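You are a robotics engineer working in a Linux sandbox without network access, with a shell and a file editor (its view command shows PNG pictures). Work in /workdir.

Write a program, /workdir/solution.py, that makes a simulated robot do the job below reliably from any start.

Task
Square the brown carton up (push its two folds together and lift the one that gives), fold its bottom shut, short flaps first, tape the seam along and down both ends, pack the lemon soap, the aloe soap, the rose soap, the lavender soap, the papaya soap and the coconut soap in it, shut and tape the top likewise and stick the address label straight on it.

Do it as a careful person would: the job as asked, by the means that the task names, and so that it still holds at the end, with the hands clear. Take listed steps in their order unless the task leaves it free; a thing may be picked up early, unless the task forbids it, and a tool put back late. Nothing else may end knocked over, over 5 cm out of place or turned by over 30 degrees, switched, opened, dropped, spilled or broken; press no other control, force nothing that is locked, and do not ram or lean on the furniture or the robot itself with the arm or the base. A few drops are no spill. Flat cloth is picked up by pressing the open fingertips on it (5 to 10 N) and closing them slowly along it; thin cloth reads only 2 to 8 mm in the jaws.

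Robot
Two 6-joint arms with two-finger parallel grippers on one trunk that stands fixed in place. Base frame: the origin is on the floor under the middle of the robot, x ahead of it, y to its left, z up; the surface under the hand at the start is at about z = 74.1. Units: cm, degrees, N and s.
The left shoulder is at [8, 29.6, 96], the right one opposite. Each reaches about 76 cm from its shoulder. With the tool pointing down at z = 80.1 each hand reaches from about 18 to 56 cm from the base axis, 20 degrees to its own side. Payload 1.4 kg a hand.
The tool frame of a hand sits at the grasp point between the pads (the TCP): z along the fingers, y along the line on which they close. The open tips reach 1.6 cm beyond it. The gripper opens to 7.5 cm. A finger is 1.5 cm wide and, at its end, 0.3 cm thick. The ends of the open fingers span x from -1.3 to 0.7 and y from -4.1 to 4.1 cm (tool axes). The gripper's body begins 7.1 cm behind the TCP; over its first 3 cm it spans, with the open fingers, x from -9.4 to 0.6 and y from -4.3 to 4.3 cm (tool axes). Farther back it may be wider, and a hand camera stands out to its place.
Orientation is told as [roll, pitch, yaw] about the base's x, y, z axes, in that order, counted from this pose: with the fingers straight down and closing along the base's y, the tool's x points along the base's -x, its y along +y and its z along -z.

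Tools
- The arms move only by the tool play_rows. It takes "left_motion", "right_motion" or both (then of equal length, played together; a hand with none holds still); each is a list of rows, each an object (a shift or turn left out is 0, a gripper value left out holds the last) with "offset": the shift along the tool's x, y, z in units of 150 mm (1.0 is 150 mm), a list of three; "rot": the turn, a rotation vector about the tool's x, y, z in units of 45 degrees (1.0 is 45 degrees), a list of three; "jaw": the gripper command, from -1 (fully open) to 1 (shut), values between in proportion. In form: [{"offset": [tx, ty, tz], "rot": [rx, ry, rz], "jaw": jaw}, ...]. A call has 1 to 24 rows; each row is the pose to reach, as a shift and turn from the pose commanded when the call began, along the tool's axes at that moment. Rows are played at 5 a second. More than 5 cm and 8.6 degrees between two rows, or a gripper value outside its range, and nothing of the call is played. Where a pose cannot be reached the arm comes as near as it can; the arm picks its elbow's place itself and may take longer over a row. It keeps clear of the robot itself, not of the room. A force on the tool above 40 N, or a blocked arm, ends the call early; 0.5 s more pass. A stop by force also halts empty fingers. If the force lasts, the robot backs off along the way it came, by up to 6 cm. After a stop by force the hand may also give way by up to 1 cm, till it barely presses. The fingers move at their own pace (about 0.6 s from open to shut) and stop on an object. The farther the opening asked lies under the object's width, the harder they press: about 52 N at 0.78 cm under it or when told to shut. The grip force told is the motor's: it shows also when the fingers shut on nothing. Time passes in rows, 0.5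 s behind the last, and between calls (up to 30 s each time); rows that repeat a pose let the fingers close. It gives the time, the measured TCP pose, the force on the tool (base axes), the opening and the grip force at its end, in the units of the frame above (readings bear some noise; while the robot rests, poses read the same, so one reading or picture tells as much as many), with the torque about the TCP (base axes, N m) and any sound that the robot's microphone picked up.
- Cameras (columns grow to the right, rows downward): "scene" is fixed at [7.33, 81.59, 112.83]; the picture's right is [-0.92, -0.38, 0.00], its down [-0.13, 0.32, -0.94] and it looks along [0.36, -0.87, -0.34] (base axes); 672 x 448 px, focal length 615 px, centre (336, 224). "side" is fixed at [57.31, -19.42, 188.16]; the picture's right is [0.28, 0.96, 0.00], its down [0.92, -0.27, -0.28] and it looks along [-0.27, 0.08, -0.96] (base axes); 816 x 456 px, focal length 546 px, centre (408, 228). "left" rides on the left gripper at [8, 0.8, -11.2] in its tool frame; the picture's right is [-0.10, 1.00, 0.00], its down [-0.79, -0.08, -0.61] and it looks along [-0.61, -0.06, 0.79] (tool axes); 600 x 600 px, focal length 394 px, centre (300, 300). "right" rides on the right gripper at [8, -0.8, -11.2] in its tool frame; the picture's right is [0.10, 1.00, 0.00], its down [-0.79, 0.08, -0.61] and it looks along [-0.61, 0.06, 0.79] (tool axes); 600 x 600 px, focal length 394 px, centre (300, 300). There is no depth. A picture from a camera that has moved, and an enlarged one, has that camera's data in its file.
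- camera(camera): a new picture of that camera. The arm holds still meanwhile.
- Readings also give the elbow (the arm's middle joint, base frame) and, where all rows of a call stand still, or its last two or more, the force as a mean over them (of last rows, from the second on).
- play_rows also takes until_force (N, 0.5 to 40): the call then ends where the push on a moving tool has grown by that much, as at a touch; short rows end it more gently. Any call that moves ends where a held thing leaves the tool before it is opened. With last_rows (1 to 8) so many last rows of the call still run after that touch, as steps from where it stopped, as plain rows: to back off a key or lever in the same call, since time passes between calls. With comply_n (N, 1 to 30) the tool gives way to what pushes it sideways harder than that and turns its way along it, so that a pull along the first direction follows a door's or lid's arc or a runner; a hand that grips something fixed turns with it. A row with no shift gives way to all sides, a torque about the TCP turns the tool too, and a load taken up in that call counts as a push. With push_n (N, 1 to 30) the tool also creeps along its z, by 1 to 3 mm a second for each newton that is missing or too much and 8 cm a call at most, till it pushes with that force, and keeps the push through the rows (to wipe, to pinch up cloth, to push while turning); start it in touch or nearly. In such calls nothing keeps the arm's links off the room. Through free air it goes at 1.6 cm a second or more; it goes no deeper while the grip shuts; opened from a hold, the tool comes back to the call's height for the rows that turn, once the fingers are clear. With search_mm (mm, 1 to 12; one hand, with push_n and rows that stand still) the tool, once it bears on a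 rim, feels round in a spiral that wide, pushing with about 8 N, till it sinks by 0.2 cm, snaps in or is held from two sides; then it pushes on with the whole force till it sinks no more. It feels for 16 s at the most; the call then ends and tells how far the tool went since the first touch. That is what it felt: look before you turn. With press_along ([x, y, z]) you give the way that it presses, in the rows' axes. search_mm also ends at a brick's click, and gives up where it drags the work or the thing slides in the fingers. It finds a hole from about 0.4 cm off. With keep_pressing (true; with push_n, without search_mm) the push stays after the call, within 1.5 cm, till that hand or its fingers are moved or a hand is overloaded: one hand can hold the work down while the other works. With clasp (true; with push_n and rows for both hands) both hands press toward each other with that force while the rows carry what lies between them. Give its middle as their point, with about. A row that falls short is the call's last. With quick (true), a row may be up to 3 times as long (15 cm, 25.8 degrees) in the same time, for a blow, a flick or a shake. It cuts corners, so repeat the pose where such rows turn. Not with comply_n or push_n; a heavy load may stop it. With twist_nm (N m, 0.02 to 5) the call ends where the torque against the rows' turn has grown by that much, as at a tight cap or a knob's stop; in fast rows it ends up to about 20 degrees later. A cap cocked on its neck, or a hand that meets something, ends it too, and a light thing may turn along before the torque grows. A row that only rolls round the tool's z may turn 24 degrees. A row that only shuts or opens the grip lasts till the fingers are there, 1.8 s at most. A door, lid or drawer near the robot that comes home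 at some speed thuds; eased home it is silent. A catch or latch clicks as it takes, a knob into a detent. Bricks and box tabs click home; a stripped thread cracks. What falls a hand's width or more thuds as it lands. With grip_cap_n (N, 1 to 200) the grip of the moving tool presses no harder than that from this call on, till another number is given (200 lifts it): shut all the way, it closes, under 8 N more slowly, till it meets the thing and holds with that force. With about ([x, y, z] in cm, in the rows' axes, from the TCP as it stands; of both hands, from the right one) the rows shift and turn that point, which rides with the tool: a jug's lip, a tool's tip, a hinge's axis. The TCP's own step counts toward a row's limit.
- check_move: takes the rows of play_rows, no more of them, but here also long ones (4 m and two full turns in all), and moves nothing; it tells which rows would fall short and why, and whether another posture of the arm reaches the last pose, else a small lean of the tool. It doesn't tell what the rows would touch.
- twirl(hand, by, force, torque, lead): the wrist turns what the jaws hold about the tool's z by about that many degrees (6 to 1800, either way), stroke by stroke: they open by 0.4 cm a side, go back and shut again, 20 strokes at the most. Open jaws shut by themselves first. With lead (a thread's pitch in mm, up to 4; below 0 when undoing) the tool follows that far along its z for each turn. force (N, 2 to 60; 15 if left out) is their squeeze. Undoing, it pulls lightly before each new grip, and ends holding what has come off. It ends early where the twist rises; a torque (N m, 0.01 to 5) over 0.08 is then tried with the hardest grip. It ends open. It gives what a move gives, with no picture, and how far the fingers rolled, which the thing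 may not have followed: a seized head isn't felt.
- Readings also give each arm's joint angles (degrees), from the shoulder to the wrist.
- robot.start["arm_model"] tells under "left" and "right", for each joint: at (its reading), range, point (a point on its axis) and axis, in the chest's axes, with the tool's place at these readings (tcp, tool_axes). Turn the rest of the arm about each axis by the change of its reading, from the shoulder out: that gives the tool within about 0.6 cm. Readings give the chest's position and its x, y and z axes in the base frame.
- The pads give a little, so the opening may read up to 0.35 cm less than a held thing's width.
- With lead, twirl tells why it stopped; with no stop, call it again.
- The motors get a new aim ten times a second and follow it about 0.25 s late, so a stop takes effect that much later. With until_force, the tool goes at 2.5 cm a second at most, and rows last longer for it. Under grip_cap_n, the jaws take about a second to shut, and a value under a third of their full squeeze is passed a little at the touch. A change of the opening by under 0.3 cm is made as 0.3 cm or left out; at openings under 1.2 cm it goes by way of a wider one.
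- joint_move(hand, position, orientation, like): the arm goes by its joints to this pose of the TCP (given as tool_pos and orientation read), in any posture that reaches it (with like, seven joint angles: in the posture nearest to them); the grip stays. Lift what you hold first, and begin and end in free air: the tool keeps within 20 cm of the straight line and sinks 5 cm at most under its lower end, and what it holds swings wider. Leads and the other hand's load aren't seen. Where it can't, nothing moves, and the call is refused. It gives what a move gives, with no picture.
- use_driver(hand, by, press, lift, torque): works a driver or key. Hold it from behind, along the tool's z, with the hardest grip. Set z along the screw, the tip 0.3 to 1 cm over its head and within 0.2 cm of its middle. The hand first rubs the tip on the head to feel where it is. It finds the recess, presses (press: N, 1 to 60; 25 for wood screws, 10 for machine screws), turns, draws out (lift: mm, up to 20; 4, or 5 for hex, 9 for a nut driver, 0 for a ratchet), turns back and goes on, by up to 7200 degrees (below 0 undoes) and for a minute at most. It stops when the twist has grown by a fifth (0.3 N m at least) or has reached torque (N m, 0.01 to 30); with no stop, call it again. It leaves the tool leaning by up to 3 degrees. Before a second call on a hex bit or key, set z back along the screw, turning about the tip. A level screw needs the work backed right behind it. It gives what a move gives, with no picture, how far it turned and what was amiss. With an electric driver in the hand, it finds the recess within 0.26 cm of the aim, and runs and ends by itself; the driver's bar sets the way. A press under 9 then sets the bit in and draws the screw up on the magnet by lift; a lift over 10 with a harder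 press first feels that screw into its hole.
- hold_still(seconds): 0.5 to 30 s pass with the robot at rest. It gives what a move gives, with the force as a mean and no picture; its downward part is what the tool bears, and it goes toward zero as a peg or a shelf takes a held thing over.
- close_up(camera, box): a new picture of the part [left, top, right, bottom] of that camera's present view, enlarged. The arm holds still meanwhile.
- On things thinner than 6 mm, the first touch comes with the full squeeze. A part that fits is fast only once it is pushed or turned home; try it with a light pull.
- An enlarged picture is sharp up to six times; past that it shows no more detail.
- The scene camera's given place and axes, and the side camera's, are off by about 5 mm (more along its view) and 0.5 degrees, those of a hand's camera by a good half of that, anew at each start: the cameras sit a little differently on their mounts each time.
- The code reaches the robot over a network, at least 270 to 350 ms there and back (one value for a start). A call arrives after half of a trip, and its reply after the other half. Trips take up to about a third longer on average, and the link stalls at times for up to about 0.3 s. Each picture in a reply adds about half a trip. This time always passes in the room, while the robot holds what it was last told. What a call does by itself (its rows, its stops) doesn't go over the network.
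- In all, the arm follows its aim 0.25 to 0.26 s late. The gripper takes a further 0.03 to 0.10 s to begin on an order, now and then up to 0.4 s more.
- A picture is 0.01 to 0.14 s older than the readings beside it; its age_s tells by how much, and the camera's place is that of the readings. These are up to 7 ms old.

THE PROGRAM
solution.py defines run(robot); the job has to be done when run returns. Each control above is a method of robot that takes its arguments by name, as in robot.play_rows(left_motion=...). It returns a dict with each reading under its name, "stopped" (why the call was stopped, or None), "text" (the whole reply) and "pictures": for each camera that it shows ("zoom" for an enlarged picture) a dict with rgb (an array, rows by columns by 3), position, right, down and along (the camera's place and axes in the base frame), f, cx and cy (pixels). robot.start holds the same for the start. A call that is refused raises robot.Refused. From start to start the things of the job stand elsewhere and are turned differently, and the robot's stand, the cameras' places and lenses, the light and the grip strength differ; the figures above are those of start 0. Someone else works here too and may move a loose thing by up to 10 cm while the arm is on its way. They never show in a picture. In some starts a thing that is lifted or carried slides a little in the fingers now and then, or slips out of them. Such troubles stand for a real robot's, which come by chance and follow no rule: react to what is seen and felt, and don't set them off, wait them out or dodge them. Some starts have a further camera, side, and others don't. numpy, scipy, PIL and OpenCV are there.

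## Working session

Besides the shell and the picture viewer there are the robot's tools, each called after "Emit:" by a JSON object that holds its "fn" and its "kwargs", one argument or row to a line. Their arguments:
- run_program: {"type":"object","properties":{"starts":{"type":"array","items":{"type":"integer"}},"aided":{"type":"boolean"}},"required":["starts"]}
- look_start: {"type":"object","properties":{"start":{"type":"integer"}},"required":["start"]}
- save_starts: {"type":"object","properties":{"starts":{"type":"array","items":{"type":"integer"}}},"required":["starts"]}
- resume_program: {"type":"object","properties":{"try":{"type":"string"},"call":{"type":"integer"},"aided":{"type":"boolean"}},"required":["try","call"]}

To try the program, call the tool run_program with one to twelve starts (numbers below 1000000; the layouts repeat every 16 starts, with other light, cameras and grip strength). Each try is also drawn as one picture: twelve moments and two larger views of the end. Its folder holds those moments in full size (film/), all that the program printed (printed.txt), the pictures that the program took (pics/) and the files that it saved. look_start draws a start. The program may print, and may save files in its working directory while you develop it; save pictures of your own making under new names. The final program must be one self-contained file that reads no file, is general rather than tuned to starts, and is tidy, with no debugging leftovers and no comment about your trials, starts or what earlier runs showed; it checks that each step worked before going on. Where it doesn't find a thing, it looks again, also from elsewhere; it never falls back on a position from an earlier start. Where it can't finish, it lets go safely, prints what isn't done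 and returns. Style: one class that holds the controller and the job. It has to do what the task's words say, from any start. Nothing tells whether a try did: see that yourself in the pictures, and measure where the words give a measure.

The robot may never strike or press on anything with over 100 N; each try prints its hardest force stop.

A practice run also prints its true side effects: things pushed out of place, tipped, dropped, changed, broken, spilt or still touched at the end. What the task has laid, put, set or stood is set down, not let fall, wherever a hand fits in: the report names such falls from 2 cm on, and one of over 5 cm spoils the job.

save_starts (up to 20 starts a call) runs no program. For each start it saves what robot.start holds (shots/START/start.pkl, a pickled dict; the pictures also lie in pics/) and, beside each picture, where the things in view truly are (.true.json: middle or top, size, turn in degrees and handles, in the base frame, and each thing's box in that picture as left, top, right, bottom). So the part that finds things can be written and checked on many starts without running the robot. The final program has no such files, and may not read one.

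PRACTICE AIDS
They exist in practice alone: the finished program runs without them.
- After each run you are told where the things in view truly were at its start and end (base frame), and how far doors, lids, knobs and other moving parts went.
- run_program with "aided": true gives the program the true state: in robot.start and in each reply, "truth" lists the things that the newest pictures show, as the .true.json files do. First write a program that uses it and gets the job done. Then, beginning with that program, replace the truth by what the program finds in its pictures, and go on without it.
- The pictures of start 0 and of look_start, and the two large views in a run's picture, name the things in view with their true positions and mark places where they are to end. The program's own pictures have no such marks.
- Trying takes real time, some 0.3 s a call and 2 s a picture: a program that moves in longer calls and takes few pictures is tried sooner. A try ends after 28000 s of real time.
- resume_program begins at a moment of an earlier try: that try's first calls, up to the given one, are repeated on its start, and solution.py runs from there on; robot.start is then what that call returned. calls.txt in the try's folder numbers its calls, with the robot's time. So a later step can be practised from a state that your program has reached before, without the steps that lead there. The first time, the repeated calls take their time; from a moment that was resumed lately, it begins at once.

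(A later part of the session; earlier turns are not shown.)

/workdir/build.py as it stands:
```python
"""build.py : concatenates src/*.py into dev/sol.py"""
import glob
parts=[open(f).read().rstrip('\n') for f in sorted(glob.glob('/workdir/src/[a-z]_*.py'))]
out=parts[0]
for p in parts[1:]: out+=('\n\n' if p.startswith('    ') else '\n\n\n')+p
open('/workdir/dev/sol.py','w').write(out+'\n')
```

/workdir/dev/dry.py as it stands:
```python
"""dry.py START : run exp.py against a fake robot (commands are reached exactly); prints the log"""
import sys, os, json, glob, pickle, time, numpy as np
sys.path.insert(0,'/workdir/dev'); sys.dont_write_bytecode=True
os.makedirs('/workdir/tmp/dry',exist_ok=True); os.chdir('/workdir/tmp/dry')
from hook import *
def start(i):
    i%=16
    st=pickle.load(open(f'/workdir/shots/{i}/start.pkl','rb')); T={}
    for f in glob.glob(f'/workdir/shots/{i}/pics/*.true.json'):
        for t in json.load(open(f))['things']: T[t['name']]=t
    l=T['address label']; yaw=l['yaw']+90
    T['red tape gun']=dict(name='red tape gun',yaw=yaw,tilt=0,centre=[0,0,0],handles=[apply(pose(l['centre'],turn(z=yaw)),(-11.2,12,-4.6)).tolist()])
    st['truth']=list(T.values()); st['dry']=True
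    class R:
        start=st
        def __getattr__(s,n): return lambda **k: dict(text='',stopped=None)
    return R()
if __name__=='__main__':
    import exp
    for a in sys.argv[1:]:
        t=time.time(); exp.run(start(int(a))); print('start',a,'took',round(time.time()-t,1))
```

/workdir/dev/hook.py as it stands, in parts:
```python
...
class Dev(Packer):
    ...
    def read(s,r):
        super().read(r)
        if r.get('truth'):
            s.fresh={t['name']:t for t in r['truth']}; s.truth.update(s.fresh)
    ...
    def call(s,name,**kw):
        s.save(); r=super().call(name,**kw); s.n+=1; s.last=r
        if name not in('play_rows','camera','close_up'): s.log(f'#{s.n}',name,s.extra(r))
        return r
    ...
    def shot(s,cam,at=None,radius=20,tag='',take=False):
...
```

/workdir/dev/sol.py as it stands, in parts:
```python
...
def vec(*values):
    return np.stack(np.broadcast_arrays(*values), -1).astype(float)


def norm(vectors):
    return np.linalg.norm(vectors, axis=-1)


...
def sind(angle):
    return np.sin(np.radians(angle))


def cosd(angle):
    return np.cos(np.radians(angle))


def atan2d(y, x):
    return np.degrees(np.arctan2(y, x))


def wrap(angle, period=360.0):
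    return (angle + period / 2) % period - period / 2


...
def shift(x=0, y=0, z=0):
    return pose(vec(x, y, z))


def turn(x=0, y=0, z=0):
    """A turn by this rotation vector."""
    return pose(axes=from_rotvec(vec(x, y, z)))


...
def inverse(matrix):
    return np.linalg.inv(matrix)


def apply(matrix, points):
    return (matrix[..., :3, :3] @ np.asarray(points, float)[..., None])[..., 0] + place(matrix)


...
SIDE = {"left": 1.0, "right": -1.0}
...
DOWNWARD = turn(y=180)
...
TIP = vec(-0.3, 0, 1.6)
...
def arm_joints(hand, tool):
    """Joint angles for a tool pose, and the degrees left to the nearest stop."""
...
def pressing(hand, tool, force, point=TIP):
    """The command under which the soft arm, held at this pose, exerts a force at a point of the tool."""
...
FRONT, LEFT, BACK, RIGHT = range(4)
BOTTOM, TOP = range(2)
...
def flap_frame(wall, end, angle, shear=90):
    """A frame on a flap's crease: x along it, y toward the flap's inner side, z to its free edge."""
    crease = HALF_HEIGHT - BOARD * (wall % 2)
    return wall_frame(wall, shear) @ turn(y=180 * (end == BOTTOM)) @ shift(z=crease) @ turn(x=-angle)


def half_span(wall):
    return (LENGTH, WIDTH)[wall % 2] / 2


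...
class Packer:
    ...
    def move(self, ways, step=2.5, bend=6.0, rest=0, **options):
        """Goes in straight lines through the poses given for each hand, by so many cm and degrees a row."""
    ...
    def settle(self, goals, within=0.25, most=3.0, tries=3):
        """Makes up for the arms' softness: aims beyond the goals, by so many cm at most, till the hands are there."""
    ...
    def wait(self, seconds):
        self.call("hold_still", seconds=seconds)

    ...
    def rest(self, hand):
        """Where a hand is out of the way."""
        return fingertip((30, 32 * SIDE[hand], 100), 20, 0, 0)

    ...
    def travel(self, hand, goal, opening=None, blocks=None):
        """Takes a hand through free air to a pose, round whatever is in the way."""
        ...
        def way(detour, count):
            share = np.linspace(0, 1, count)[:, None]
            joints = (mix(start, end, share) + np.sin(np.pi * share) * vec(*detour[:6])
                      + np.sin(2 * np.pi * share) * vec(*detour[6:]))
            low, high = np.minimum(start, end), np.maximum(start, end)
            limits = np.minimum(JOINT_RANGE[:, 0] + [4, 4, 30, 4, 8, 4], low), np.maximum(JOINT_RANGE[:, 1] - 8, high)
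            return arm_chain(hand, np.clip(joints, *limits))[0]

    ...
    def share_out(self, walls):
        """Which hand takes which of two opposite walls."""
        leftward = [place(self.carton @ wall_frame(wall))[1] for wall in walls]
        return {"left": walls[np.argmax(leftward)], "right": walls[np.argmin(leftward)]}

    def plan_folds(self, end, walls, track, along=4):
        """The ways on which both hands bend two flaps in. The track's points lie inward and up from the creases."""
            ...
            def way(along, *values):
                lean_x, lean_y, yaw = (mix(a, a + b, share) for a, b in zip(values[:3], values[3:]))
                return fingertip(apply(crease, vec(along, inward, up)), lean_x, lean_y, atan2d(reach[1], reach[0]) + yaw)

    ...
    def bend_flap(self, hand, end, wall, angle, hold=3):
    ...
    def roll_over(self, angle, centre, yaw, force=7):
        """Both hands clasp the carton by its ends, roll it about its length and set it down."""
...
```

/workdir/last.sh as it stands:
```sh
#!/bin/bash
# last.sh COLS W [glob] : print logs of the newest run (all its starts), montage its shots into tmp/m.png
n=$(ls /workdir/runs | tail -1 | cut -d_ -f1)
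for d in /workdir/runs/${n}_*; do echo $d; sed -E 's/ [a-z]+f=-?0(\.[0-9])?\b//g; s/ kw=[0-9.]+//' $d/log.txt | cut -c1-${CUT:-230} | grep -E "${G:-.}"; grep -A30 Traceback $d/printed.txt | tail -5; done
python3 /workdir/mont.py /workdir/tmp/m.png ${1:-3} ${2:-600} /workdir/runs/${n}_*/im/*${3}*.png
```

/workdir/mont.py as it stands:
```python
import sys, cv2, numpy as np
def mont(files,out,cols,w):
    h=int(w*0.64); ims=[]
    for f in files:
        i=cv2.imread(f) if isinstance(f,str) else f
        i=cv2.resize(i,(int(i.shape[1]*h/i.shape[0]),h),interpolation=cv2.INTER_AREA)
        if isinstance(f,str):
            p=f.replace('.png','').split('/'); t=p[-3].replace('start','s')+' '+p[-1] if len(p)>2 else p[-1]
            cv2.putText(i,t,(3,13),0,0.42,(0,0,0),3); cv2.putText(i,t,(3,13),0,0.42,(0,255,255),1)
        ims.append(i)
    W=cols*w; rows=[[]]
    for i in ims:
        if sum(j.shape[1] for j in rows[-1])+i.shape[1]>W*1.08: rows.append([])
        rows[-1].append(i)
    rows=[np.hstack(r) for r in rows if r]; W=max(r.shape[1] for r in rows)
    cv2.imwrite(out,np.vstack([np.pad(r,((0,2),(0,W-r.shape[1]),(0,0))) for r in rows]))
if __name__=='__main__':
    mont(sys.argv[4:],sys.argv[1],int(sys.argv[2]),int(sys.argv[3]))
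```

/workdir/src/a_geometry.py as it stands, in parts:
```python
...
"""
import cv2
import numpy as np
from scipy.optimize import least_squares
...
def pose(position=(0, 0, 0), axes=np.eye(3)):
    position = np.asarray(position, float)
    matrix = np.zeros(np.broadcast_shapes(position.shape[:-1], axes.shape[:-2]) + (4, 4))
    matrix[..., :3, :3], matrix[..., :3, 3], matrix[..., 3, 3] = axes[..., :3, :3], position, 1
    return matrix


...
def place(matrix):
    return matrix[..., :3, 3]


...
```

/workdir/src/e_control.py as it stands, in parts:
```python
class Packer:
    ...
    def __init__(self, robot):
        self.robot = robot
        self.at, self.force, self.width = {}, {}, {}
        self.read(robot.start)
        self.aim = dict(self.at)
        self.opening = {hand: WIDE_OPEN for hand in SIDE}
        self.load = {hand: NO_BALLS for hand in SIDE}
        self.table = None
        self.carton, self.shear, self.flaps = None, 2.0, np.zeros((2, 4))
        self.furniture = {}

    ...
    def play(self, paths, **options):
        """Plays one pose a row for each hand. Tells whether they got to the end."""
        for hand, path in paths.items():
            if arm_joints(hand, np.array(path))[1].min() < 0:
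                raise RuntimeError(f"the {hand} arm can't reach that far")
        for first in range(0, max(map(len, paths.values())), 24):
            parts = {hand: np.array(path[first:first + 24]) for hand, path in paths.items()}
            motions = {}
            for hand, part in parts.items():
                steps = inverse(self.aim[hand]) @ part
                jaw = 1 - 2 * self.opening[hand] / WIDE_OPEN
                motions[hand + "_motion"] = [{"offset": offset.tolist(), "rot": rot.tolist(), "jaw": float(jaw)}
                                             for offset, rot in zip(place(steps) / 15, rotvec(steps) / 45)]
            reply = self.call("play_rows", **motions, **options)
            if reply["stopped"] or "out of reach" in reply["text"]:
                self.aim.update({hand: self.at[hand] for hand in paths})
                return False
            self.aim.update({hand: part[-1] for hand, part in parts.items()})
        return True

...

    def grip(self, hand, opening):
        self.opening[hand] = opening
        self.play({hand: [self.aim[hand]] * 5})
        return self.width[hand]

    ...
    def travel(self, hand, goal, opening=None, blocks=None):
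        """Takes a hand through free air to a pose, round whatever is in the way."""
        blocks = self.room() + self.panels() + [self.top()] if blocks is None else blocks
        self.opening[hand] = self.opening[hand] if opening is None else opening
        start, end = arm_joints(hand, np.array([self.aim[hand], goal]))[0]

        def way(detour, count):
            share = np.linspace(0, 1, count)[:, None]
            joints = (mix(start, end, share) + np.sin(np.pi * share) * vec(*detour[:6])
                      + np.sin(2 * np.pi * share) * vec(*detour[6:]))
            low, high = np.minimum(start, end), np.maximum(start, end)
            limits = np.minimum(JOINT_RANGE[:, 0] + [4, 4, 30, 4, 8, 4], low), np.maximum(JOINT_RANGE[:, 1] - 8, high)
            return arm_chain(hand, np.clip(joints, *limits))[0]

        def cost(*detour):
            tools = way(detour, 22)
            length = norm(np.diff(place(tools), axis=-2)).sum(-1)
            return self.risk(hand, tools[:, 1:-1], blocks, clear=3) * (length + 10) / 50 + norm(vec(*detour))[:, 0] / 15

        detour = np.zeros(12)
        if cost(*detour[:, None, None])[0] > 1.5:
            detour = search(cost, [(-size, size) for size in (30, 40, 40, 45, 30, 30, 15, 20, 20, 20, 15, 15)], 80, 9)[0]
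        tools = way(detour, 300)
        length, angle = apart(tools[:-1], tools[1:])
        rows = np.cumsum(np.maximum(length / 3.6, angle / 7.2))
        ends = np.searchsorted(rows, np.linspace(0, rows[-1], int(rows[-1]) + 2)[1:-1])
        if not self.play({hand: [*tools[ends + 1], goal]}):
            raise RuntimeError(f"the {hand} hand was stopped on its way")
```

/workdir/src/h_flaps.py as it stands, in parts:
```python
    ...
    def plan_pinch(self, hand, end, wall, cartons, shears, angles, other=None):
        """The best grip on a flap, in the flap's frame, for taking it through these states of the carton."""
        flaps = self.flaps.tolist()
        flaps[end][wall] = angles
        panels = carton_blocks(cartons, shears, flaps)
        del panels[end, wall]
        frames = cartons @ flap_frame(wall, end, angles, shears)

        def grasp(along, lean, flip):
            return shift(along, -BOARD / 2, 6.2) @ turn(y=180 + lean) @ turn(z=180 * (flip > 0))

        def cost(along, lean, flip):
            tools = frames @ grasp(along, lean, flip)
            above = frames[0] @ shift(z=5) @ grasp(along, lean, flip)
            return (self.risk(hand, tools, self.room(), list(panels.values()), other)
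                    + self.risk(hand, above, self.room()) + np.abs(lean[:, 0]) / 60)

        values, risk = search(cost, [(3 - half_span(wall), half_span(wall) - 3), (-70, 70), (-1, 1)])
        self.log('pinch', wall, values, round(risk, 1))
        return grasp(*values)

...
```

Emit:
{"fn": "resume_program", "kwargs": {
  "try": "044_start9",
  "call": 181,
  "aided": true
}}

```text
start 9: the program crashed; ended at 453 s after 26 calls; force stops 0; side effects: none; picture: runs/045_start9/film.png
truly, at the start (base frame, cm): brown carton middle [39.3, -3.3, 74.2], turned -87.0 degrees; lemon soap middle [47.9, 20.5, 76.7], turned 42.0 degrees; brown carton inside top [34.9, -3.5, 82.4], turned -87.0 degrees; aloe soap middle [54.1, 26.2, 76.7], turned 42.0 degrees; rose soap middle [40.7, 28.4, 76.7], turned 42.0 degrees; lavender soap middle [46.9, 34.0, 76.7], turned 42.0 degrees; papaya soap middle [33.5, 36.3, 76.7], turned 42.0 degrees; coconut soap middle [39.7, 41.9, 76.7], turned 42.0 degrees; address label middle [46.0, -53.9, 82.6], turned -87.0 degrees; brown carton left bottom flap middle [30.4, -0.7, 74.9], turned to 0.0 degrees (shut 90.0, open 0.0); brown carton front bottom flap middle [30.2, -3.7, 74.2], turned to 0.0 degrees (shut 90.0, open 0.0); soap board middle [44.2, 30.8, 74.6], turned 42.0 degrees; brown carton left wall middle [39.2, -0.2, 74.9], turned to 2.0 degrees (shut 90.0, open 0.0); brown carton back bottom flap middle [31.1, -19.7, 75.2], turned to 0.0 degrees (shut 90.0, open 0.0); brown carton left top flap middle [47.9, 0.2, 74.9], turned to 0.0 degrees (shut 90.0, open 0.0); brown carton back wall middle [40.2, -19.2, 75.2], turned to 178.0 degrees (shut 90.0, open 0.0)
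truly, at the end (base frame, cm): brown carton middle [24.6, -9.0, 87.2], turned -72.0 degrees; lemon soap middle [47.9, 20.5, 76.7], turned 42.0 degrees; brown carton inside top [32.4, -6.4, 91.6], turned -72.0 degrees; aloe soap middle [54.1, 26.2, 76.7], turned 42.0 degrees; rose soap middle [40.7, 28.4, 76.7], turned 42.0 degrees; lavender soap middle [46.9, 34.0, 76.7], turned 42.0 degrees; papaya soap middle [33.5, 36.3, 76.7], turned 42.0 degrees; coconut soap middle [39.7, 41.9, 76.7], turned 42.0 degrees; address label middle [46.1, -53.9, 82.6], turned -87.0 degrees; brown carton right wall middle [35.8, -17.0, 87.2], turned to 90.6 degrees (shut 90.0, open 0.0); brown carton left wall middle [29.0, 4.3, 87.2], turned to 90.6 degrees (shut 90.0, open 0.0); brown carton right top flap middle [35.8, -17.0, 78.4], turned to 0.0 degrees (shut 90.0, open 0.0); brown carton right bottom flap middle [34.5, -13.2, 91.9], turned to 89.9 degrees (shut 90.0, open 0.0); brown carton left bottom flap middle [30.3, 0.4, 91.6], turned to 94.0 degrees (shut 90.0, open 0.0); red tape gun middle [38.9, -39.7, 78.0], turned 62.0 degrees; brown carton back top flap middle [40.1, -3.8, 78.0], turned to 0.8 degrees (shut 90.0, open 0.0)
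truly, parts that move: brown carton left bottom flap turns from 90 (shut) to 0 (open) degrees: 0 at the start, 0 to 94.4 on the way, 94 at the end; brown carton front bottom flap turns from 90 (shut) to 0 (open) degrees: 0 at the start, 0 to 90.3 on the way, 90.2 at the end; brown carton left wall turns from 90 (shut) to 0 (open) degrees: 2 at the start, 2 to 90.6 on the way, 90.6 at the end; brown carton back bottom flap turns from 90 (shut) to 0 (open) degrees: 0 at the start, 0 to 89.4 on the way, 89.4 at the end; brown carton left top flap turns from 90 (shut) to 0 (open) degrees: 0 at the start, 0 to 0.1 on the way, 0.1 at the end; brown carton back wall turns from 90 (shut) to 0 (open) degrees: 178 at the start, 89.4 to 178 on the way, 89.4 at the end; brown carton right bottom flap turns from 90 (shut) to 0 (open) degrees: 90 at the start, 89.9 to 90 on the way, 89.9 at the end; brown carton right wall turns from 90 (shut) to 0 (open) degrees: 90.6 at the start, 90.6 to 90.6 on the way, 90.6 at the end
Traceback (most recent call last):
  File "solution.py", line 5, in run
    exp.run(robot)
    ~~~~~~~^^^^^^^
  File "/workdir/dev/exp.py", line 12, in run
    s.roll_over(90,(36,-4),95)
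    ~~~~~~~~~~~^^^^^^^^^^^^^^^
  File "/workdir/dev/sol.py", line 641, in roll_over
    self.travel(hand, tool)
    ~~~~~~~~~~~^^^^^^^^^^^^
  File "/workdir/dev/sol.py", line 414, in travel
    if not self.play({hand: [*tools[ends + 1], goal]}):
           ~~~~~~~~~^^^^^^^^^^^^^^^^^^^^^^^^^^^^^^^^^^
  File "/workdir/dev/hook.py", line 44, in play
    ok=super().play(paths,**kw); r=s.last
  File "/workdir/dev/sol.py", line 303, in play
    raise RuntimeError(f"the {hand} arm can't reach that far")
RuntimeError: the left arm can't reach that far
```

```bash
cd /workdir && CUT=260 ./last.sh 4 420
```

```text
/workdir/runs/045_start9
#182 t404 run<run |L [34.9 5.2 94.6] e[-0.3 0.1 -2.7] F[0 0 8] w0.0 
#183 t407 travel<run |L [29.5 32.5 102. ] e[0.4 0.5 0.6] F[2 -1 1] w0.0 
#185 t415 travel<run |R [36.9 -46.7 88.4] e[-0.6 -0.8 -1.1] F[2 0 -4] w2.2 
#186 t417 lay_gun<run |R [37.2 -45.7 80.8] e[-0.6 -0.5 -0.4] F[0 0 -2] w2.2 
#187 t419 lay_gun<run |R [37.7 -45.4 79. ] e[0.6 0.4 1.4] F[-2 0 2] w2.2 
#188 t421 grip<lay_gun |R [37.3 -45.4 78.4] e[-0.5 -0. -0.6] F[0 0 1] w6.0 
#189 t422 lay_gun<run |R [37. -44.8 84.9] e[-0.7 0.6 -2.1] F[0 0 0] w6.0 
#190 shot scene : C[33.6 -9.9 87.1] u125 z[  0.2  -0.3 -57.3] sh91 bot[? ? ? 90] top[? ? ? 0] 
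clasp left [-29.4  45.    0.4] 0.0
clasp right [-39.8  45.   -0.8] 0.0
#191 t429 travel<roll_over |L [24.1 7.9 82.5] e[-0.4 4.5 -4.8] F[0 0 1] w0.0 
#193 t435 travel<roll_over |R [44.5 -20.5 84.7] e[-0.4 0.1 -2.1] F[2 0 0] w0.0 
#194 t436 roll_over<run |L [24.8 6.7 82.1] e[-1. 4.7 -5.3] F[-1 1 1] w0.0 |R [43.1 -19.2 84. ] e[-0.5 0.1 -2.7] F[2 0 0] w0.0 
#195 t438 settle<roll_over |L [24.6 4.9 83.6] e[-0.8 4.5 -6.3] F[0 1 -1] w0.0 |R [43.6 -19.1 86.7] e[-0.4 0.3 -2.8] F[2 0 -1] w0.0 
#196 t439 settle<roll_over |L [25. 4.7 84. ] e[-0.6 4.1 -5.9] F[1 1 0] w0.0 
#197 t440 settle<roll_over |L [25. 4.7 84. ] e[-0.6 4.1 -6. ] F[1 -1 -1] w0.0 
#198 shot scene beside: C[33.6 -9.9 87.1] u125 z[  0.   -0.1 -57.3] sh91 bot[? 94 ? 90] top[? -0 ? 0] 
#199 t443 roll_over<run |L [27.5 4.3 83.6] e[-1.7 4.2 -6.2] F[-2 1 1] w0.0 |R [40.9 -16.9 85.8] e[0.5 -0.3 -1.9] F[1 -1 1] w0.0 
#200 shot scene clasp: C[32.3 -7.9 87.1] u128 z[ -0.   -0.  -57.3] sh91 bot[? 94 ? 90] top[? -0 ? 0] 
#201 t446 roll_over<run |L [29.5 5.7 85.5] e[-1.4 3.9 -6.1] F[-4 2 1] w0.0 |R [39.3 -17.6 87.6] e[0.3 -0.1 -2.6] F[3 -3 -1] w0.0 
#202 shot scene half: C[32.4 -7.1 87.1] u119 z[ -0.   -0.  -57.3] sh91 bot[? 94 ? 90] top[? -0 ? 0] 
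#203 t448 roll_over<run |L [32.1 6.8 85.5] e[-1.2 3.8 -5.5] F[-2 1 0] w0.0 |R [37.3 -18.1 87.8] e[0.2 0.2 -2.3] F[1 -1 0] w0.0 
#204 shot scene over: C[32.5 -6.4 87.1] u109 z[ -0.   -0.1 -57.3] sh91 bot[? 94 ? 90] top[? -0 ? 0] 
#205 t451 roll_over<run |L [32.7 7. 83.3] e[-0.6 4. -4.6] F[0 0 1] w0.0 |R [37.1 -18.1 85.3] e[0. 0.2 -1.6] F[2 -2 0] w0.0 
#206 t453 roll_over<run |L [31. 11. 82.9] e[-0.4 4. -4.5] F[0 0 0] w0.0 |R [39.2 -22.6 85. ] e[-0.7 0.7 -1.8] F[-1 1 0] w0.0 
#207 shot scene free: C[32.4 -6.4 87.1] u108 z[  0.   -0.1 -57.3] sh91 bot[? 94 ? 90] top[? 0 ? 0] 
clasp left [72.5 45.6  0.5] 29.9
clasp right [-78.9  45.   -0.9] 0.0
  !! margin left -5.2 [ 61.6  18.5 179.6 -93.2 122.6  20.6]
  File "/workdir/dev/hook.py", line 44, in play
    ok=super().play(paths,**kw); r=s.last
  File "/workdir/dev/sol.py", line 303, in play
    raise RuntimeError(f"the {hand} arm can't reach that far")
RuntimeError: the left arm can't reach that far
```

View /workdir/tmp/m.png

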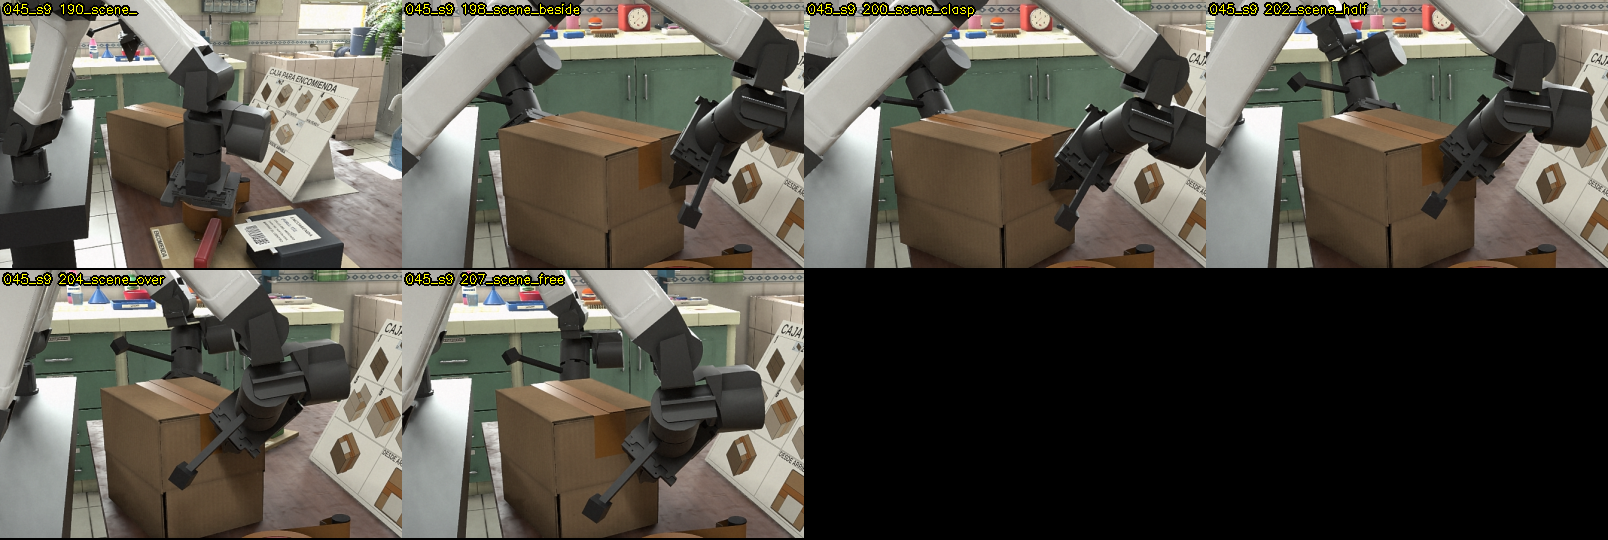

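```bash
cd /workdir && python3 - <<'E'
import re
p='src/e_control.py'; t=open(p).read()
t=t.replace('''            if reply["stopped"] or "out of reach" in reply["text"]:
                self.aim.update({hand: self.at[hand] for hand in paths})
                return False
''','''            short = re.findall(r"(left|right) hand out of reach\\D*(\\d+)", reply["text"])
            if reply["stopped"]:
                self.aim.update({hand: self.at[hand] for hand in paths})
                self.astray.update(paths)
                return False
            if short:
                self.aim.update({hand: part[int(short[0][1]) - 1] for hand, part in parts.items()})
                self.astray.update(hand for hand, _ in short)
                return False
''')
t=t.replace('''        self.aim = dict(self.at)
''','''        self.aim = dict(self.at)
        self.astray = set(SIDE)
''')
t=t.replace('''    def grip(self, hand, opening):''','''    def anchor(self, hand):
        """Rows count from the commanded pose. This sets it anew, in free air, once it is in doubt."""
        if hand in self.astray:
            tool = self.at[hand]
            angles = Rotation.from_matrix((tool @ DOWNWARD)[:3, :3]).as_euler("xyz", degrees=True)
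            try:
                self.call("joint_move", hand=hand, position=place(tool).tolist(), orientation=angles.tolist())
            except self.robot.Refused:
                return
            self.aim[hand] = tool
            self.astray.remove(hand)

    def grip(self, hand, opening):''')
t=t.replace('''        self.opening[hand] = self.opening[hand] if opening is None else opening
''','''        self.opening[hand] = self.opening[hand] if opening is None else opening
        self.anchor(hand)
''')
open(p,'w').write(t)
p='src/a_geometry.py'; t=open(p).read()
t=t.replace('import cv2\n','import re\n\nimport cv2\n'); open(p,'w').write(t)
E
cat > dev/exp.py <<'E'
from hook import *
def run(robot):
    s=Dev(robot,('045_start9',207))
    s.roll_over(0,(37,-6),100)
    s.roll_over(90,(37,-4),95)
    s.roll_over(90,(37,-2),90)
E
python3 dev/dry.py 9 | grep -E "clasp|margin|took|Error"
```

```text
clasp left [-33.9  45.    0.2] 0.0
clasp right [-44.   45.   -0.3] 0.0
clasp left [57.2 45.   0.3] 0.0
clasp right [-76.4  45.   -0.8] 0.0
clasp left [153.6  48.7   0.4] 0.1
clasp right [-158.    54.7   -0.7] 0.4
start 9 took 5.5
```

Emit:
{"fn": "resume_program", "kwargs": {
  "try": "045_start9",
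  "call": 207,
  "aided": true
}}

```text
start 9: the program ran to its end; ended at 540 s after 45 calls; force stops 0; side effects: none; picture: runs/046_start9/film.png
truly, at the start (base frame, cm): brown carton middle [39.3, -3.3, 74.2], turned -87.0 degrees; lemon soap middle [47.9, 20.5, 76.7], turned 42.0 degrees; brown carton inside top [34.9, -3.5, 82.4], turned -87.0 degrees; aloe soap middle [54.1, 26.2, 76.7], turned 42.0 degrees; rose soap middle [40.7, 28.4, 76.7], turned 42.0 degrees; lavender soap middle [46.9, 34.0, 76.7], turned 42.0 degrees; papaya soap middle [33.5, 36.3, 76.7], turned 42.0 degrees; coconut soap middle [39.7, 41.9, 76.7], turned 42.0 degrees; address label middle [46.0, -53.9, 82.6], turned -87.0 degrees; brown carton left bottom flap middle [30.4, -0.7, 74.9], turned to 0.0 degrees (shut 90.0, open 0.0); brown carton front bottom flap middle [30.2, -3.7, 74.2], turned to 0.0 degrees (shut 90.0, open 0.0); soap board middle [44.2, 30.8, 74.6], turned 42.0 degrees; brown carton left wall middle [39.2, -0.2, 74.9], turned to 2.0 degrees (shut 90.0, open 0.0); brown carton back bottom flap middle [31.1, -19.7, 75.2], turned to 0.0 degrees (shut 90.0, open 0.0); brown carton left top flap middle [47.9, 0.2, 74.9], turned to 0.0 degrees (shut 90.0, open 0.0); brown carton back wall middle [40.2, -19.2, 75.2], turned to 178.0 degrees (shut 90.0, open 0.0)
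truly, at the end (base frame, cm): brown carton middle [44.9, -1.3, 79.3], turned -83.0 degrees; lemon soap middle [47.9, 20.5, 76.7], turned 42.0 degrees; aloe soap middle [54.1, 26.2, 76.7], turned 42.0 degrees; rose soap middle [40.7, 28.4, 76.7], turned 42.0 degrees; papaya soap middle [33.5, 36.3, 76.7], turned 42.0 degrees; address label middle [46.1, -53.9, 82.6], turned -87.0 degrees; brown carton right wall middle [38.1, -13.3, 79.4], turned to 90.6 degrees (shut 90.0, open 0.0); brown carton left wall middle [35.5, 8.9, 79.4], turned to 90.6 degrees (shut 90.0, open 0.0); brown carton right top flap middle [38.2, -13.3, 88.1], turned to 0.0 degrees (shut 90.0, open 0.0); brown carton left top flap middle [35.6, 8.9, 88.1], turned to 0.1 degrees (shut 90.0, open 0.0); brown carton left bottom flap middle [35.9, 4.9, 74.8], turned to 91.3 degrees (shut 90.0, open 0.0); brown carton right bottom flap middle [37.6, -9.3, 74.7], turned to 89.8 degrees (shut 90.0, open 0.0); brown carton front bottom flap middle [40.8, -1.8, 74.3], turned to 90.1 degrees (shut 90.0, open 0.0); brown carton back wall middle [28.7, -3.0, 79.5], turned to 89.4 degrees (shut 90.0, open 0.0); brown carton back bottom flap middle [32.6, -2.6, 74.3], turned to 89.3 degrees (shut 90.0, open 0.0); brown carton back top flap middle [28.8, -3.0, 88.6], turned to 1.2 degrees (shut 90.0, open 0.0)
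truly, parts that move: brown carton left bottom flap turns from 90 (shut) to 0 (open) degrees: 0 at the start, 0 to 94.4 on the way, 91.3 at the end; brown carton front bottom flap turns from 90 (shut) to 0 (open) degrees: 0 at the start, 0 to 90.2 on the way, 90.1 at the end; brown carton left wall turns from 90 (shut) to 0 (open) degrees: 2 at the start, 2 to 90.6 on the way, 90.6 at the end; brown carton back bottom flap turns from 90 (shut) to 0 (open) degrees: 0 at the start, 0 to 89.4 on the way, 89.3 at the end; brown carton left top flap turns from 90 (shut) to 0 (open) degrees: 0 at the start, 0 to 0.1 on the way, 0.1 at the end; brown carton back wall turns from 90 (shut) to 0 (open) degrees: 178 at the start, 89.4 to 178 on the way, 89.4 at the end; brown carton right bottom flap turns from 90 (shut) to 0 (open) degrees: 89.9 at the start, 89.8 to 89.9 on the way, 89.8 at the end; brown carton right wall turns from 90 (shut) to 0 (open) degrees: 90.5 at the start, 90.5 to 90.6 on the way, 90.6 at the end
```

```bash
cd /workdir && CUT=200 G='shot|roll_over<run' ./last.sh 5 340
```

```text
/workdir/runs/046_start9
#212 t464 roll_over<run |L [28.2 7.2 87. ] e[-0.3 0.2 -0.2] F[1 0 -1] w0.0 |R [35.7 -20.1 86.7] e[0.1 -0.1 -0. ] F[1 -1 0] w0.0 
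#214 shot scene beside: C[32.4 -6.4 87.1] u108 z[ -0.    0.  -57.3] sh91 bot[90 94 89 90] top[0 ? ? 0] 
#215 t467 roll_over<run |L [29.1 5.9 87.6] e[-0.8 1.1 -0.7] F[-3 7 1] w0.0 |R [34.8 -18.5 86.9] e[1.6 -1.5 -0.5] F[2 -7 -1] w0.0 
#216 shot scene clasp: C[32.4 -6.3 87.1] u108 z[ -0.1  -0.  -57.3] sh91 bot[90 94 89 90] top[0 ? ? 0] 
#217 t470 roll_over<run |L [31.4 6. 89.8] e[-0.9 1. -0.9] F[-3 5 0] w0.0 |R [36. -18.6 88.9] e[1.3 -1.7 -1. ] F[2 -6 -1] w0.0 
#218 shot scene half: C[34.3 -6.3 89. ] u106 z[  0.3  -2.  -57.3] sh90 bot[90 94 89 90] top[0 ? ? 0] 
#219 t472 roll_over<run |L [35. 6.4 89.9] e[-0.6 1.2 -0.9] F[-3 6 0] w0.0 |R [37.7 -18.5 89.3] e[1.2 -1.8 -0.7] F[0 -6 -1] w0.0 
#220 shot scene over: C[37.  -6.1 89.2] u101 z[ -0.5  -3.8 -57.2] sh90 bot[90 94 89 90] top[0 ? 1 0] 
#221 t475 roll_over<run |L [35.3 6.3 87.8] e[-0.3 1.1 0.2] F[-1 6 2] w0.0 |R [38.3 -18.5 86.7] e[1.9 -1.9 -0.1] F[1 -6 1] w0.0 
#222 t477 roll_over<run |L [34.8 9.2 87.3] e[0.1 -0.3 0. ] F[1 0 0] w0.0 |R [38.5 -21.5 86.8] e[-0.2 0.1 0. ] F[-1 1 0] w0.0 
#223 shot scene free: C[36.9 -6.  87.1] u100 z[ -0.1   0.  -57.3] sh90 bot[90 94 89 90] top[0 ? ? 0] 
#226 t488 roll_over<run |L [33. 7.8 86.2] e[-0.3 0.3 -0.2] F[0 2 1] w0.0 |R [38.5 -20.1 86.5] e[0.2 -0.2 0.4] F[0 0 0] w0.0 
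#228 shot scene beside: C[36.9 -6.  87.1] u100 z[ -0.1   0.  -57.3] sh90 bot[90 94 89 90] top[0 ? 1 0] 
#229 t492 roll_over<run |L [33.4 6. 87.2] e[0.1 2.2 -1.8] F[-2 7 1] w0.0 |R [37.6 -18.4 86.1] e[1.7 -1.6 -0.1] F[1 -6 -1] w0.0 
#230 shot scene clasp: C[37.1 -6.  87.1] u101 z[ -0.1  -0.  -57.3] sh90 bot[90 94 89 90] top[0 ? 1 0] 
#231 t496 roll_over<run |L [36.5 7.5 92.2] e[-0. 1.9 -1.6] F[-2 5 0] w0.0 |R [39. -17.4 91.8] e[0.8 -1.8 -1. ] F[-1 -5 -1] w0.0 
#232 shot scene half: C[39.  -4.9 91. ] u98 z[ -1.4 -37.8 -43.1] sh90 bot[90 94 89 90] top[0 0 ? 0] 
#233 t501 roll_over<run |L [38.8 8.7 85.9] e[-0.4 1.6 -1.2] F[-3 5 0] w0.0 |R [40.7 -16.1 86.5] e[0.1 -1.9 -0.7] F[-2 -7 0] w0.0 
#234 shot scene over: C[40.  -3.8 84.4] u100 z[ -4.7 -56.8  -5.7] sh90 bot[90 93 89 90] top[0 0 ? 0] 
#235 t503 roll_over<run |L [38.9 8.6 83.8] e[-0.3 1.4 -0.1] F[-1 5 2] w0.0 |R [41.1 -16.3 83.6] e[0.5 -2.1 -0.4] F[1 -5 1] w0.0 
#236 t505 roll_over<run |L [39. 11.6 83.6] e[0.2 -0.3 0.1] F[0 0 0] w0.0 |R [41. -19.1 83.9] e[-0.1 0.2 0.3] F[-2 1 0] w0.0 
#237 shot scene free: C[40.  -3.9 82.4] u99 z[ -0.  -57.3   0.1] sh90 bot[90 93 89 90] top[0 0 ? 0] 
#241 t522 roll_over<run |L [35.3 9.6 82.9] e[-0.1 0.2 0.3] F[0 2 0] w0.0 |R [40. -18. 82.8] e[0.2 -0.2 0.3] F[0 0 1] w0.0 
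#243 shot scene beside: C[40.  -3.9 82.4] u99 z[ -0.  -57.3   0.1] sh90 bot[90 93 89 90] top[0 0 ? 0] 
#244 t526 roll_over<run |L [35.4 7.8 83.2] e[0.1 2.4 -1.7] F[-2 6 2] w0.0 |R [39.1 -16.2 82.6] e[1.4 -1.9 -0.3] F[1 -6 0] w0.0 
#245 shot scene clasp: C[40.2 -3.9 82.4] u100 z[ -0.1 -57.3   0.1] sh90 bot[90 93 89 90] top[0 0 ? 0] 
#246 t530 roll_over<run |L [37. 9. 88.1] e[0. 2. -1.5] F[-1 6 -1] w0.0 |R [38.1 -15.5 87.7] e[0.2 -2.2 -1.2] F[-2 -6 -1] w0.0 
#247 shot scene half: C[39.6 -3.4 85.5] u96 z[ -2.  -44.4  36.1] sh90 bot[90 92 89 90] top[0 0 1 0] 
#248 t535 roll_over<run |L [37.2 10.3 84.2] e[-0.3 1.8 -1.2] F[-2 6 -1] w0.0 |R [37.1 -14.3 84.5] e[-0.3 -2.1 -1. ] F[-2 -6 1] w0.0 
#249 shot scene over: C[36.7 -2.3 81. ] u96 z[-3.5 -0.1 57.2] sh91 bot[90 91 89 90] top[0 0 1 0] 
#250 t537 roll_over<run |L [37. 10.2 82.3] e[-0.5 1.6 0.1] F[-2 4 2] w0.0 |R [37.3 -14.4 82.1] e[-0. -2.2 -0.2] F[0 -6 2] w0.0 
#251 t540 roll_over<run |L [37.4 13.2 81.9] e[0.1 -0.4 0.1] F[0 0 0] w0.0 |R [37.4 -17.2 82. ] e[0.2 0.3 0.1] F[0 0 0] w0.0 
#252 shot scene free: C[36.8 -2.2 79.5] u97 z[-0.   0.6 57.3] sh91 bot[90 91 89 90] top[? 0 1 0] 
```

View /workdir/tmp/m.png

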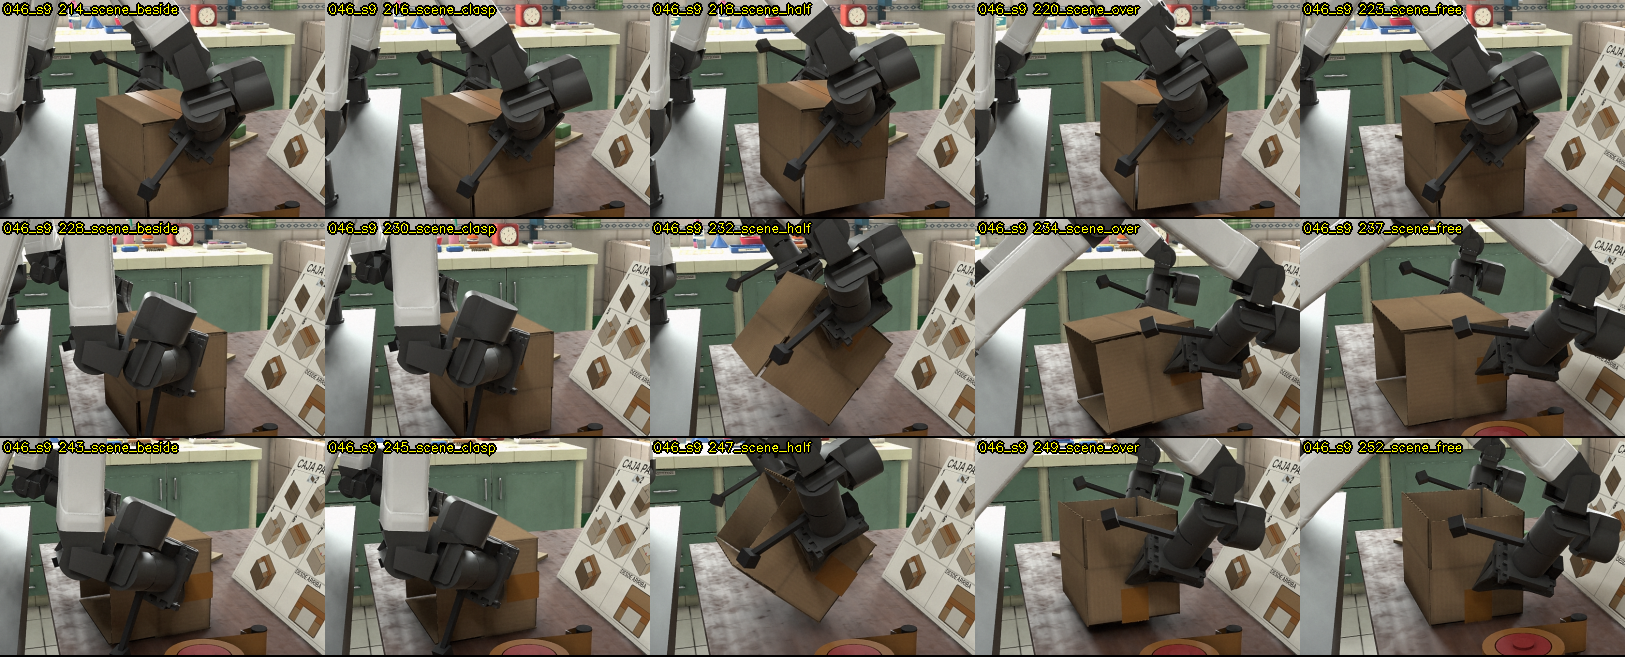

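```bash
cd /workdir
cat > tmp/s.py <<'E'
import sys; sys.path.insert(0,'/workdir/dev')
from dry import *
for i in range(16):
    T={t['name']:t for t in start(i).start['truth']}
    o=[]
    for n,t in T.items():
        if n.endswith(' soap'):
            d=np.array(t['centre'][:2])-(6,30); az=atan2d(d[1],d[0])
            # best margin for no side lean
            best={}
            for side in (0,10,20,30):
                L,F,Sd=np.meshgrid(np.arange(-35,36,5),(0,180),(-side,side))
                tl=pose(t['centre'],turn(z=t['yaw']+90))@turn(z=F)@turn(x=Sd)@turn(y=180+L)@shift(z=-1)
                m=arm_joints('left',tl)[1]
                if m.max()>5: break
            ok=np.abs(L[m>5]).min() if m.max()>5 else 99
            o.append(f"r{norm(d):.0f} a{wrap(t['yaw']+90-az,180):3.0f} s{side} l{ok}")
    b=T['soap board']; c=T['brown carton']
    print(i,b['centre'][:2],b['yaw'],'|',' | '.join(o))
print([t['size'] for n,t in T.items() if n.endswith(' soap')]); print(T['lemon soap'])
E
python3 tmp/s.py
```

```text
0 [37.7, 25.4] 170.0 | r38 a 73 s0 l0 | r30 a 68 s0 l0 | r36 a 89 s0 l0 | r28 a 89 s0 l0 | r38 a-74 s0 l0 | r30 a-70 s0 l0Traceback (most recent call last):
  File "/workdir/tmp/s.py", line 18, in <module>
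    b=T['soap board']; c=T['brown carton']
      ~^^^^^^^^^^^^^^
KeyError: 'soap board'
```

```bash
cd /workdir && sed -i "s/b=T\['soap board'\]/b=T.get('soap board',dict(centre=[0,0],yaw=0))/" tmp/s.py && python3 tmp/s.py
```

```text
0 [37.7, 25.4] 170.0 | r38 a 73 s0 l0 | r30 a 68 s0 l0 | r36 a 89 s0 l0 | r28 a 89 s0 l0 | r38 a-74 s0 l0 | r30 a-70 s0 l0
1 [0, 0] 0 | r55 a -7 s0 l15 | r57 a-17 s0 l20 | r45 a -9 s0 l0 | r47 a-20 s0 l0 | r35 a-12 s0 l0 | r38 a-26 s0 l0
2 [0, 0] 0 | r51 a 49 s0 l10 | r45 a 42 s0 l0 | r45 a 59 s0 l0 | r38 a 52 s0 l0 | r41 a 71 s0 l0 | r33 a 66 s0 l0
3 [0, 0] 0 | r58 a -3 s0 l25 | r59 a-12 s0 l30 | r48 a -4 s0 l5 | r50 a-14 s0 l5 | r38 a -5 s0 l0 | r40 a-18 s0 l0
4 [37.0, 35.6] 75.0 | r40 a-13 s0 l0 | r43 a-25 s0 l0 | r29 a-17 s0 l0 | r33 a-33 s0 l0 | r19 a-27 s0 l0 | r25 a-47 s0 l0
5 [0, 0] 0 | r54 a-86 s10 l0 | r44 a-85 s0 l0 | r55 a-76 s10 l0 | r46 a-73 s0 l0 | r59 a-66 s10 l5 | r50 a-62 s0 l0
6 [0, 0] 0 | r41 a-58 s0 l0 | r48 a-64 s0 l0 | r36 a-71 s0 l0 | r45 a-75 s0 l0 | r35 a-87 s0 l0 | r43 a-88 s0 l0
7 [49.6, 33.3] -97.0 | r36 a-21 s0 l0 | r34 a -7 s0 l0 | r45 a-17 s0 l0 | r44 a -6 s0 l0 | r55 a-14 s0 l15 | r53 a -5 s0 l15
8 [0, 0] 0 | r50 a  0 s0 l5 | r51 a 10 s0 l10 | r60 a  0 s0 l30 | r60 a  8 s0 l30 | r70 a  0 s30 l99 | r70 a  7 s30 l99
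9 [44.2, 30.8] 42.0 | r43 a-35 s0 l0 | r48 a-43 s0 l0 | r35 a-45 s0 l0 | r41 a-54 s0 l0 | r28 a-61 s0 l0 | r36 a-67 s0 l0
10 [0, 0] 0 | r26 a-30 s0 l0 | r23 a-10 s0 l0 | r35 a-22 s0 l0 | r33 a -7 s0 l0 | r45 a-17 s0 l0 | r43 a -5 s0 l0
11 [0, 0] 0 | r45 a-58 s0 l0 | r53 a-63 s0 l0 | r41 a-70 s0 l0 | r49 a-73 s0 l0 | r39 a-84 s0 l0 | r47 a-85 s0 l0
12 [0, 0] 0 | r24 a 83 s0 l0 | r33 a 85 s0 l0 | r27 a 60 s0 l0 | r36 a 68 s0 l0 | r34 a 44 s0 l0 | r41 a 54 s0 l0
13 [35.7, 37.0] 8.0 | r27 a-75 s0 l0 | r35 a-79 s0 l0 | r26 a 83 s0 l0 | r35 a 84 s0 l0 | r30 a 62 s0 l0 | r37 a 68 s0 l0
14 [0, 0] 0 | r46 a-55 s0 l0 | r38 a-46 s0 l0 | r52 a-45 s0 l10 | r46 a-37 s0 l0 | r60 a-38 s0 l35 | r54 a-30 s0 l15
15 [46.7, 37.6] -26.0 | r33 a 62 s0 l0 | r40 a 67 s0 l0 | r38 a 49 s0 l0 | r45 a 56 s0 l0 | r45 a 40 s0 l0 | r51 a 47 s0 l10
[[4.9, 7.6, 2.8], [4.9, 7.6, 2.8], [4.9, 7.6, 2.8], [4.9, 7.6, 2.8], [4.9, 7.6, 2.8], [4.9, 7.6, 2.8]]
{'name': 'lemon soap', 'centre': [38.8, 31.3, 77.6], 'size': [4.9, 7.6, 2.8], 'yaw': -26.0, 'tilt': 0, 'foot_top_z': [76.2, 79.0], 'box': [181, 194, 278, 276]}
```

```bash
cd /workdir
cat > dev/exp.py <<'E'
from hook import *
def run(robot):
    s=Dev(robot,('046_start9',252)); end=TOP
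    s.opening.update(left=0, right=0)
    walls = s.share_out((LEFT, RIGHT))
    track = [(-2.5, 6), (-.4, 6), (1,5.8), (3, 5), (4.6, 3), (5.3, 0), (5, -1.5)]
    ways = s.plan_folds(end, walls, track,3)
    for hand in ("right", "left"):
        s.travel(hand, ways[hand][0])
    s.settle({h:w[0] for h,w in ways.items()})
    aims={}
    for hand, wall in walls.items():
        crease = s.carton @ flap_frame(wall, end, 0, s.shear)
        _, inward, up = apply(inverse(crease) @ ways[hand], TIP).T
        angle = atan2d(inward, up) + 5
        force = np.interp(angle, [0, 15, 40, 150], [0, 1.2,1.6, 3]) * half_span(wall) / np.hypot(inward, up)
        aims[hand] = pressing(hand, ways[hand], vec(0, force * cosd(angle), -force * sind(angle)) @ crease[:3, :3].T)
    s.move({h:a[:4] for h,a in aims.items()}, step=1.2); s.shot('scene')
    s.move({h:a[4:] for h,a in aims.items()}, step=1.2); s.shot('scene')
    s.wait(15)
    s.move({hand: [*way[:3:-1], shift(z=9) @ way[4]] for hand, way in ways.items()})
    s.flaps[end, [LEFT, RIGHT]] = 65
    s.travel('right',s.rest('right'))
    s.shot('side', tag='free', take=True)
    s.bend_flap('left',end,FRONT,60)
    s.bend_flap('left',end,BACK,60)
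E
python3 dev/dry.py 9 | grep -E "fold|pinch|margin|took|Error"
```

```text
fold right [ 0.  -9.3 39.7 68.4  0.7  0.9  0.3] 0.0
fold left [ -0.    4.4 -29.1 -50.8   0.1  -0.1   0. ] 0.0
pinch 0 [ 8.  70.   0.5] 4.5
pinch 2 [ -8.  -69.2  -0.2] 2.3
start 9 took 2.5
```

```bash
cd /workdir && sed -i "s/FRONT,60)/FRONT,40)/; /BACK,60/d" dev/exp.py && sed -i 's/(-70, 70), (-1, 1)/(-40, 40), (-1, 1)/' src/h_flaps.py && python3 dev/dry.py 9 | grep -E "fold|pinch|margin|took|Error|bend_flap<run"
```

```text
fold right [ 0.  -9.3 39.7 68.4  0.7  0.9  0.3] 0.0
fold left [ -0.    4.4 -29.1 -50.8   0.1  -0.1   0. ] 0.0
pinch 0 [ 8.  14.7  0.3] 0.2
#266 t0 bend_flap<run |L [40.1 6.2 89.4] q[47. 14. 121. 8. 110. -48.] 
#269 t0 bend_flap<run |L [41.7 6.4 90.3] q[40. 20. 102. 32. 95. -48.] 
start 9 took 1.5
```

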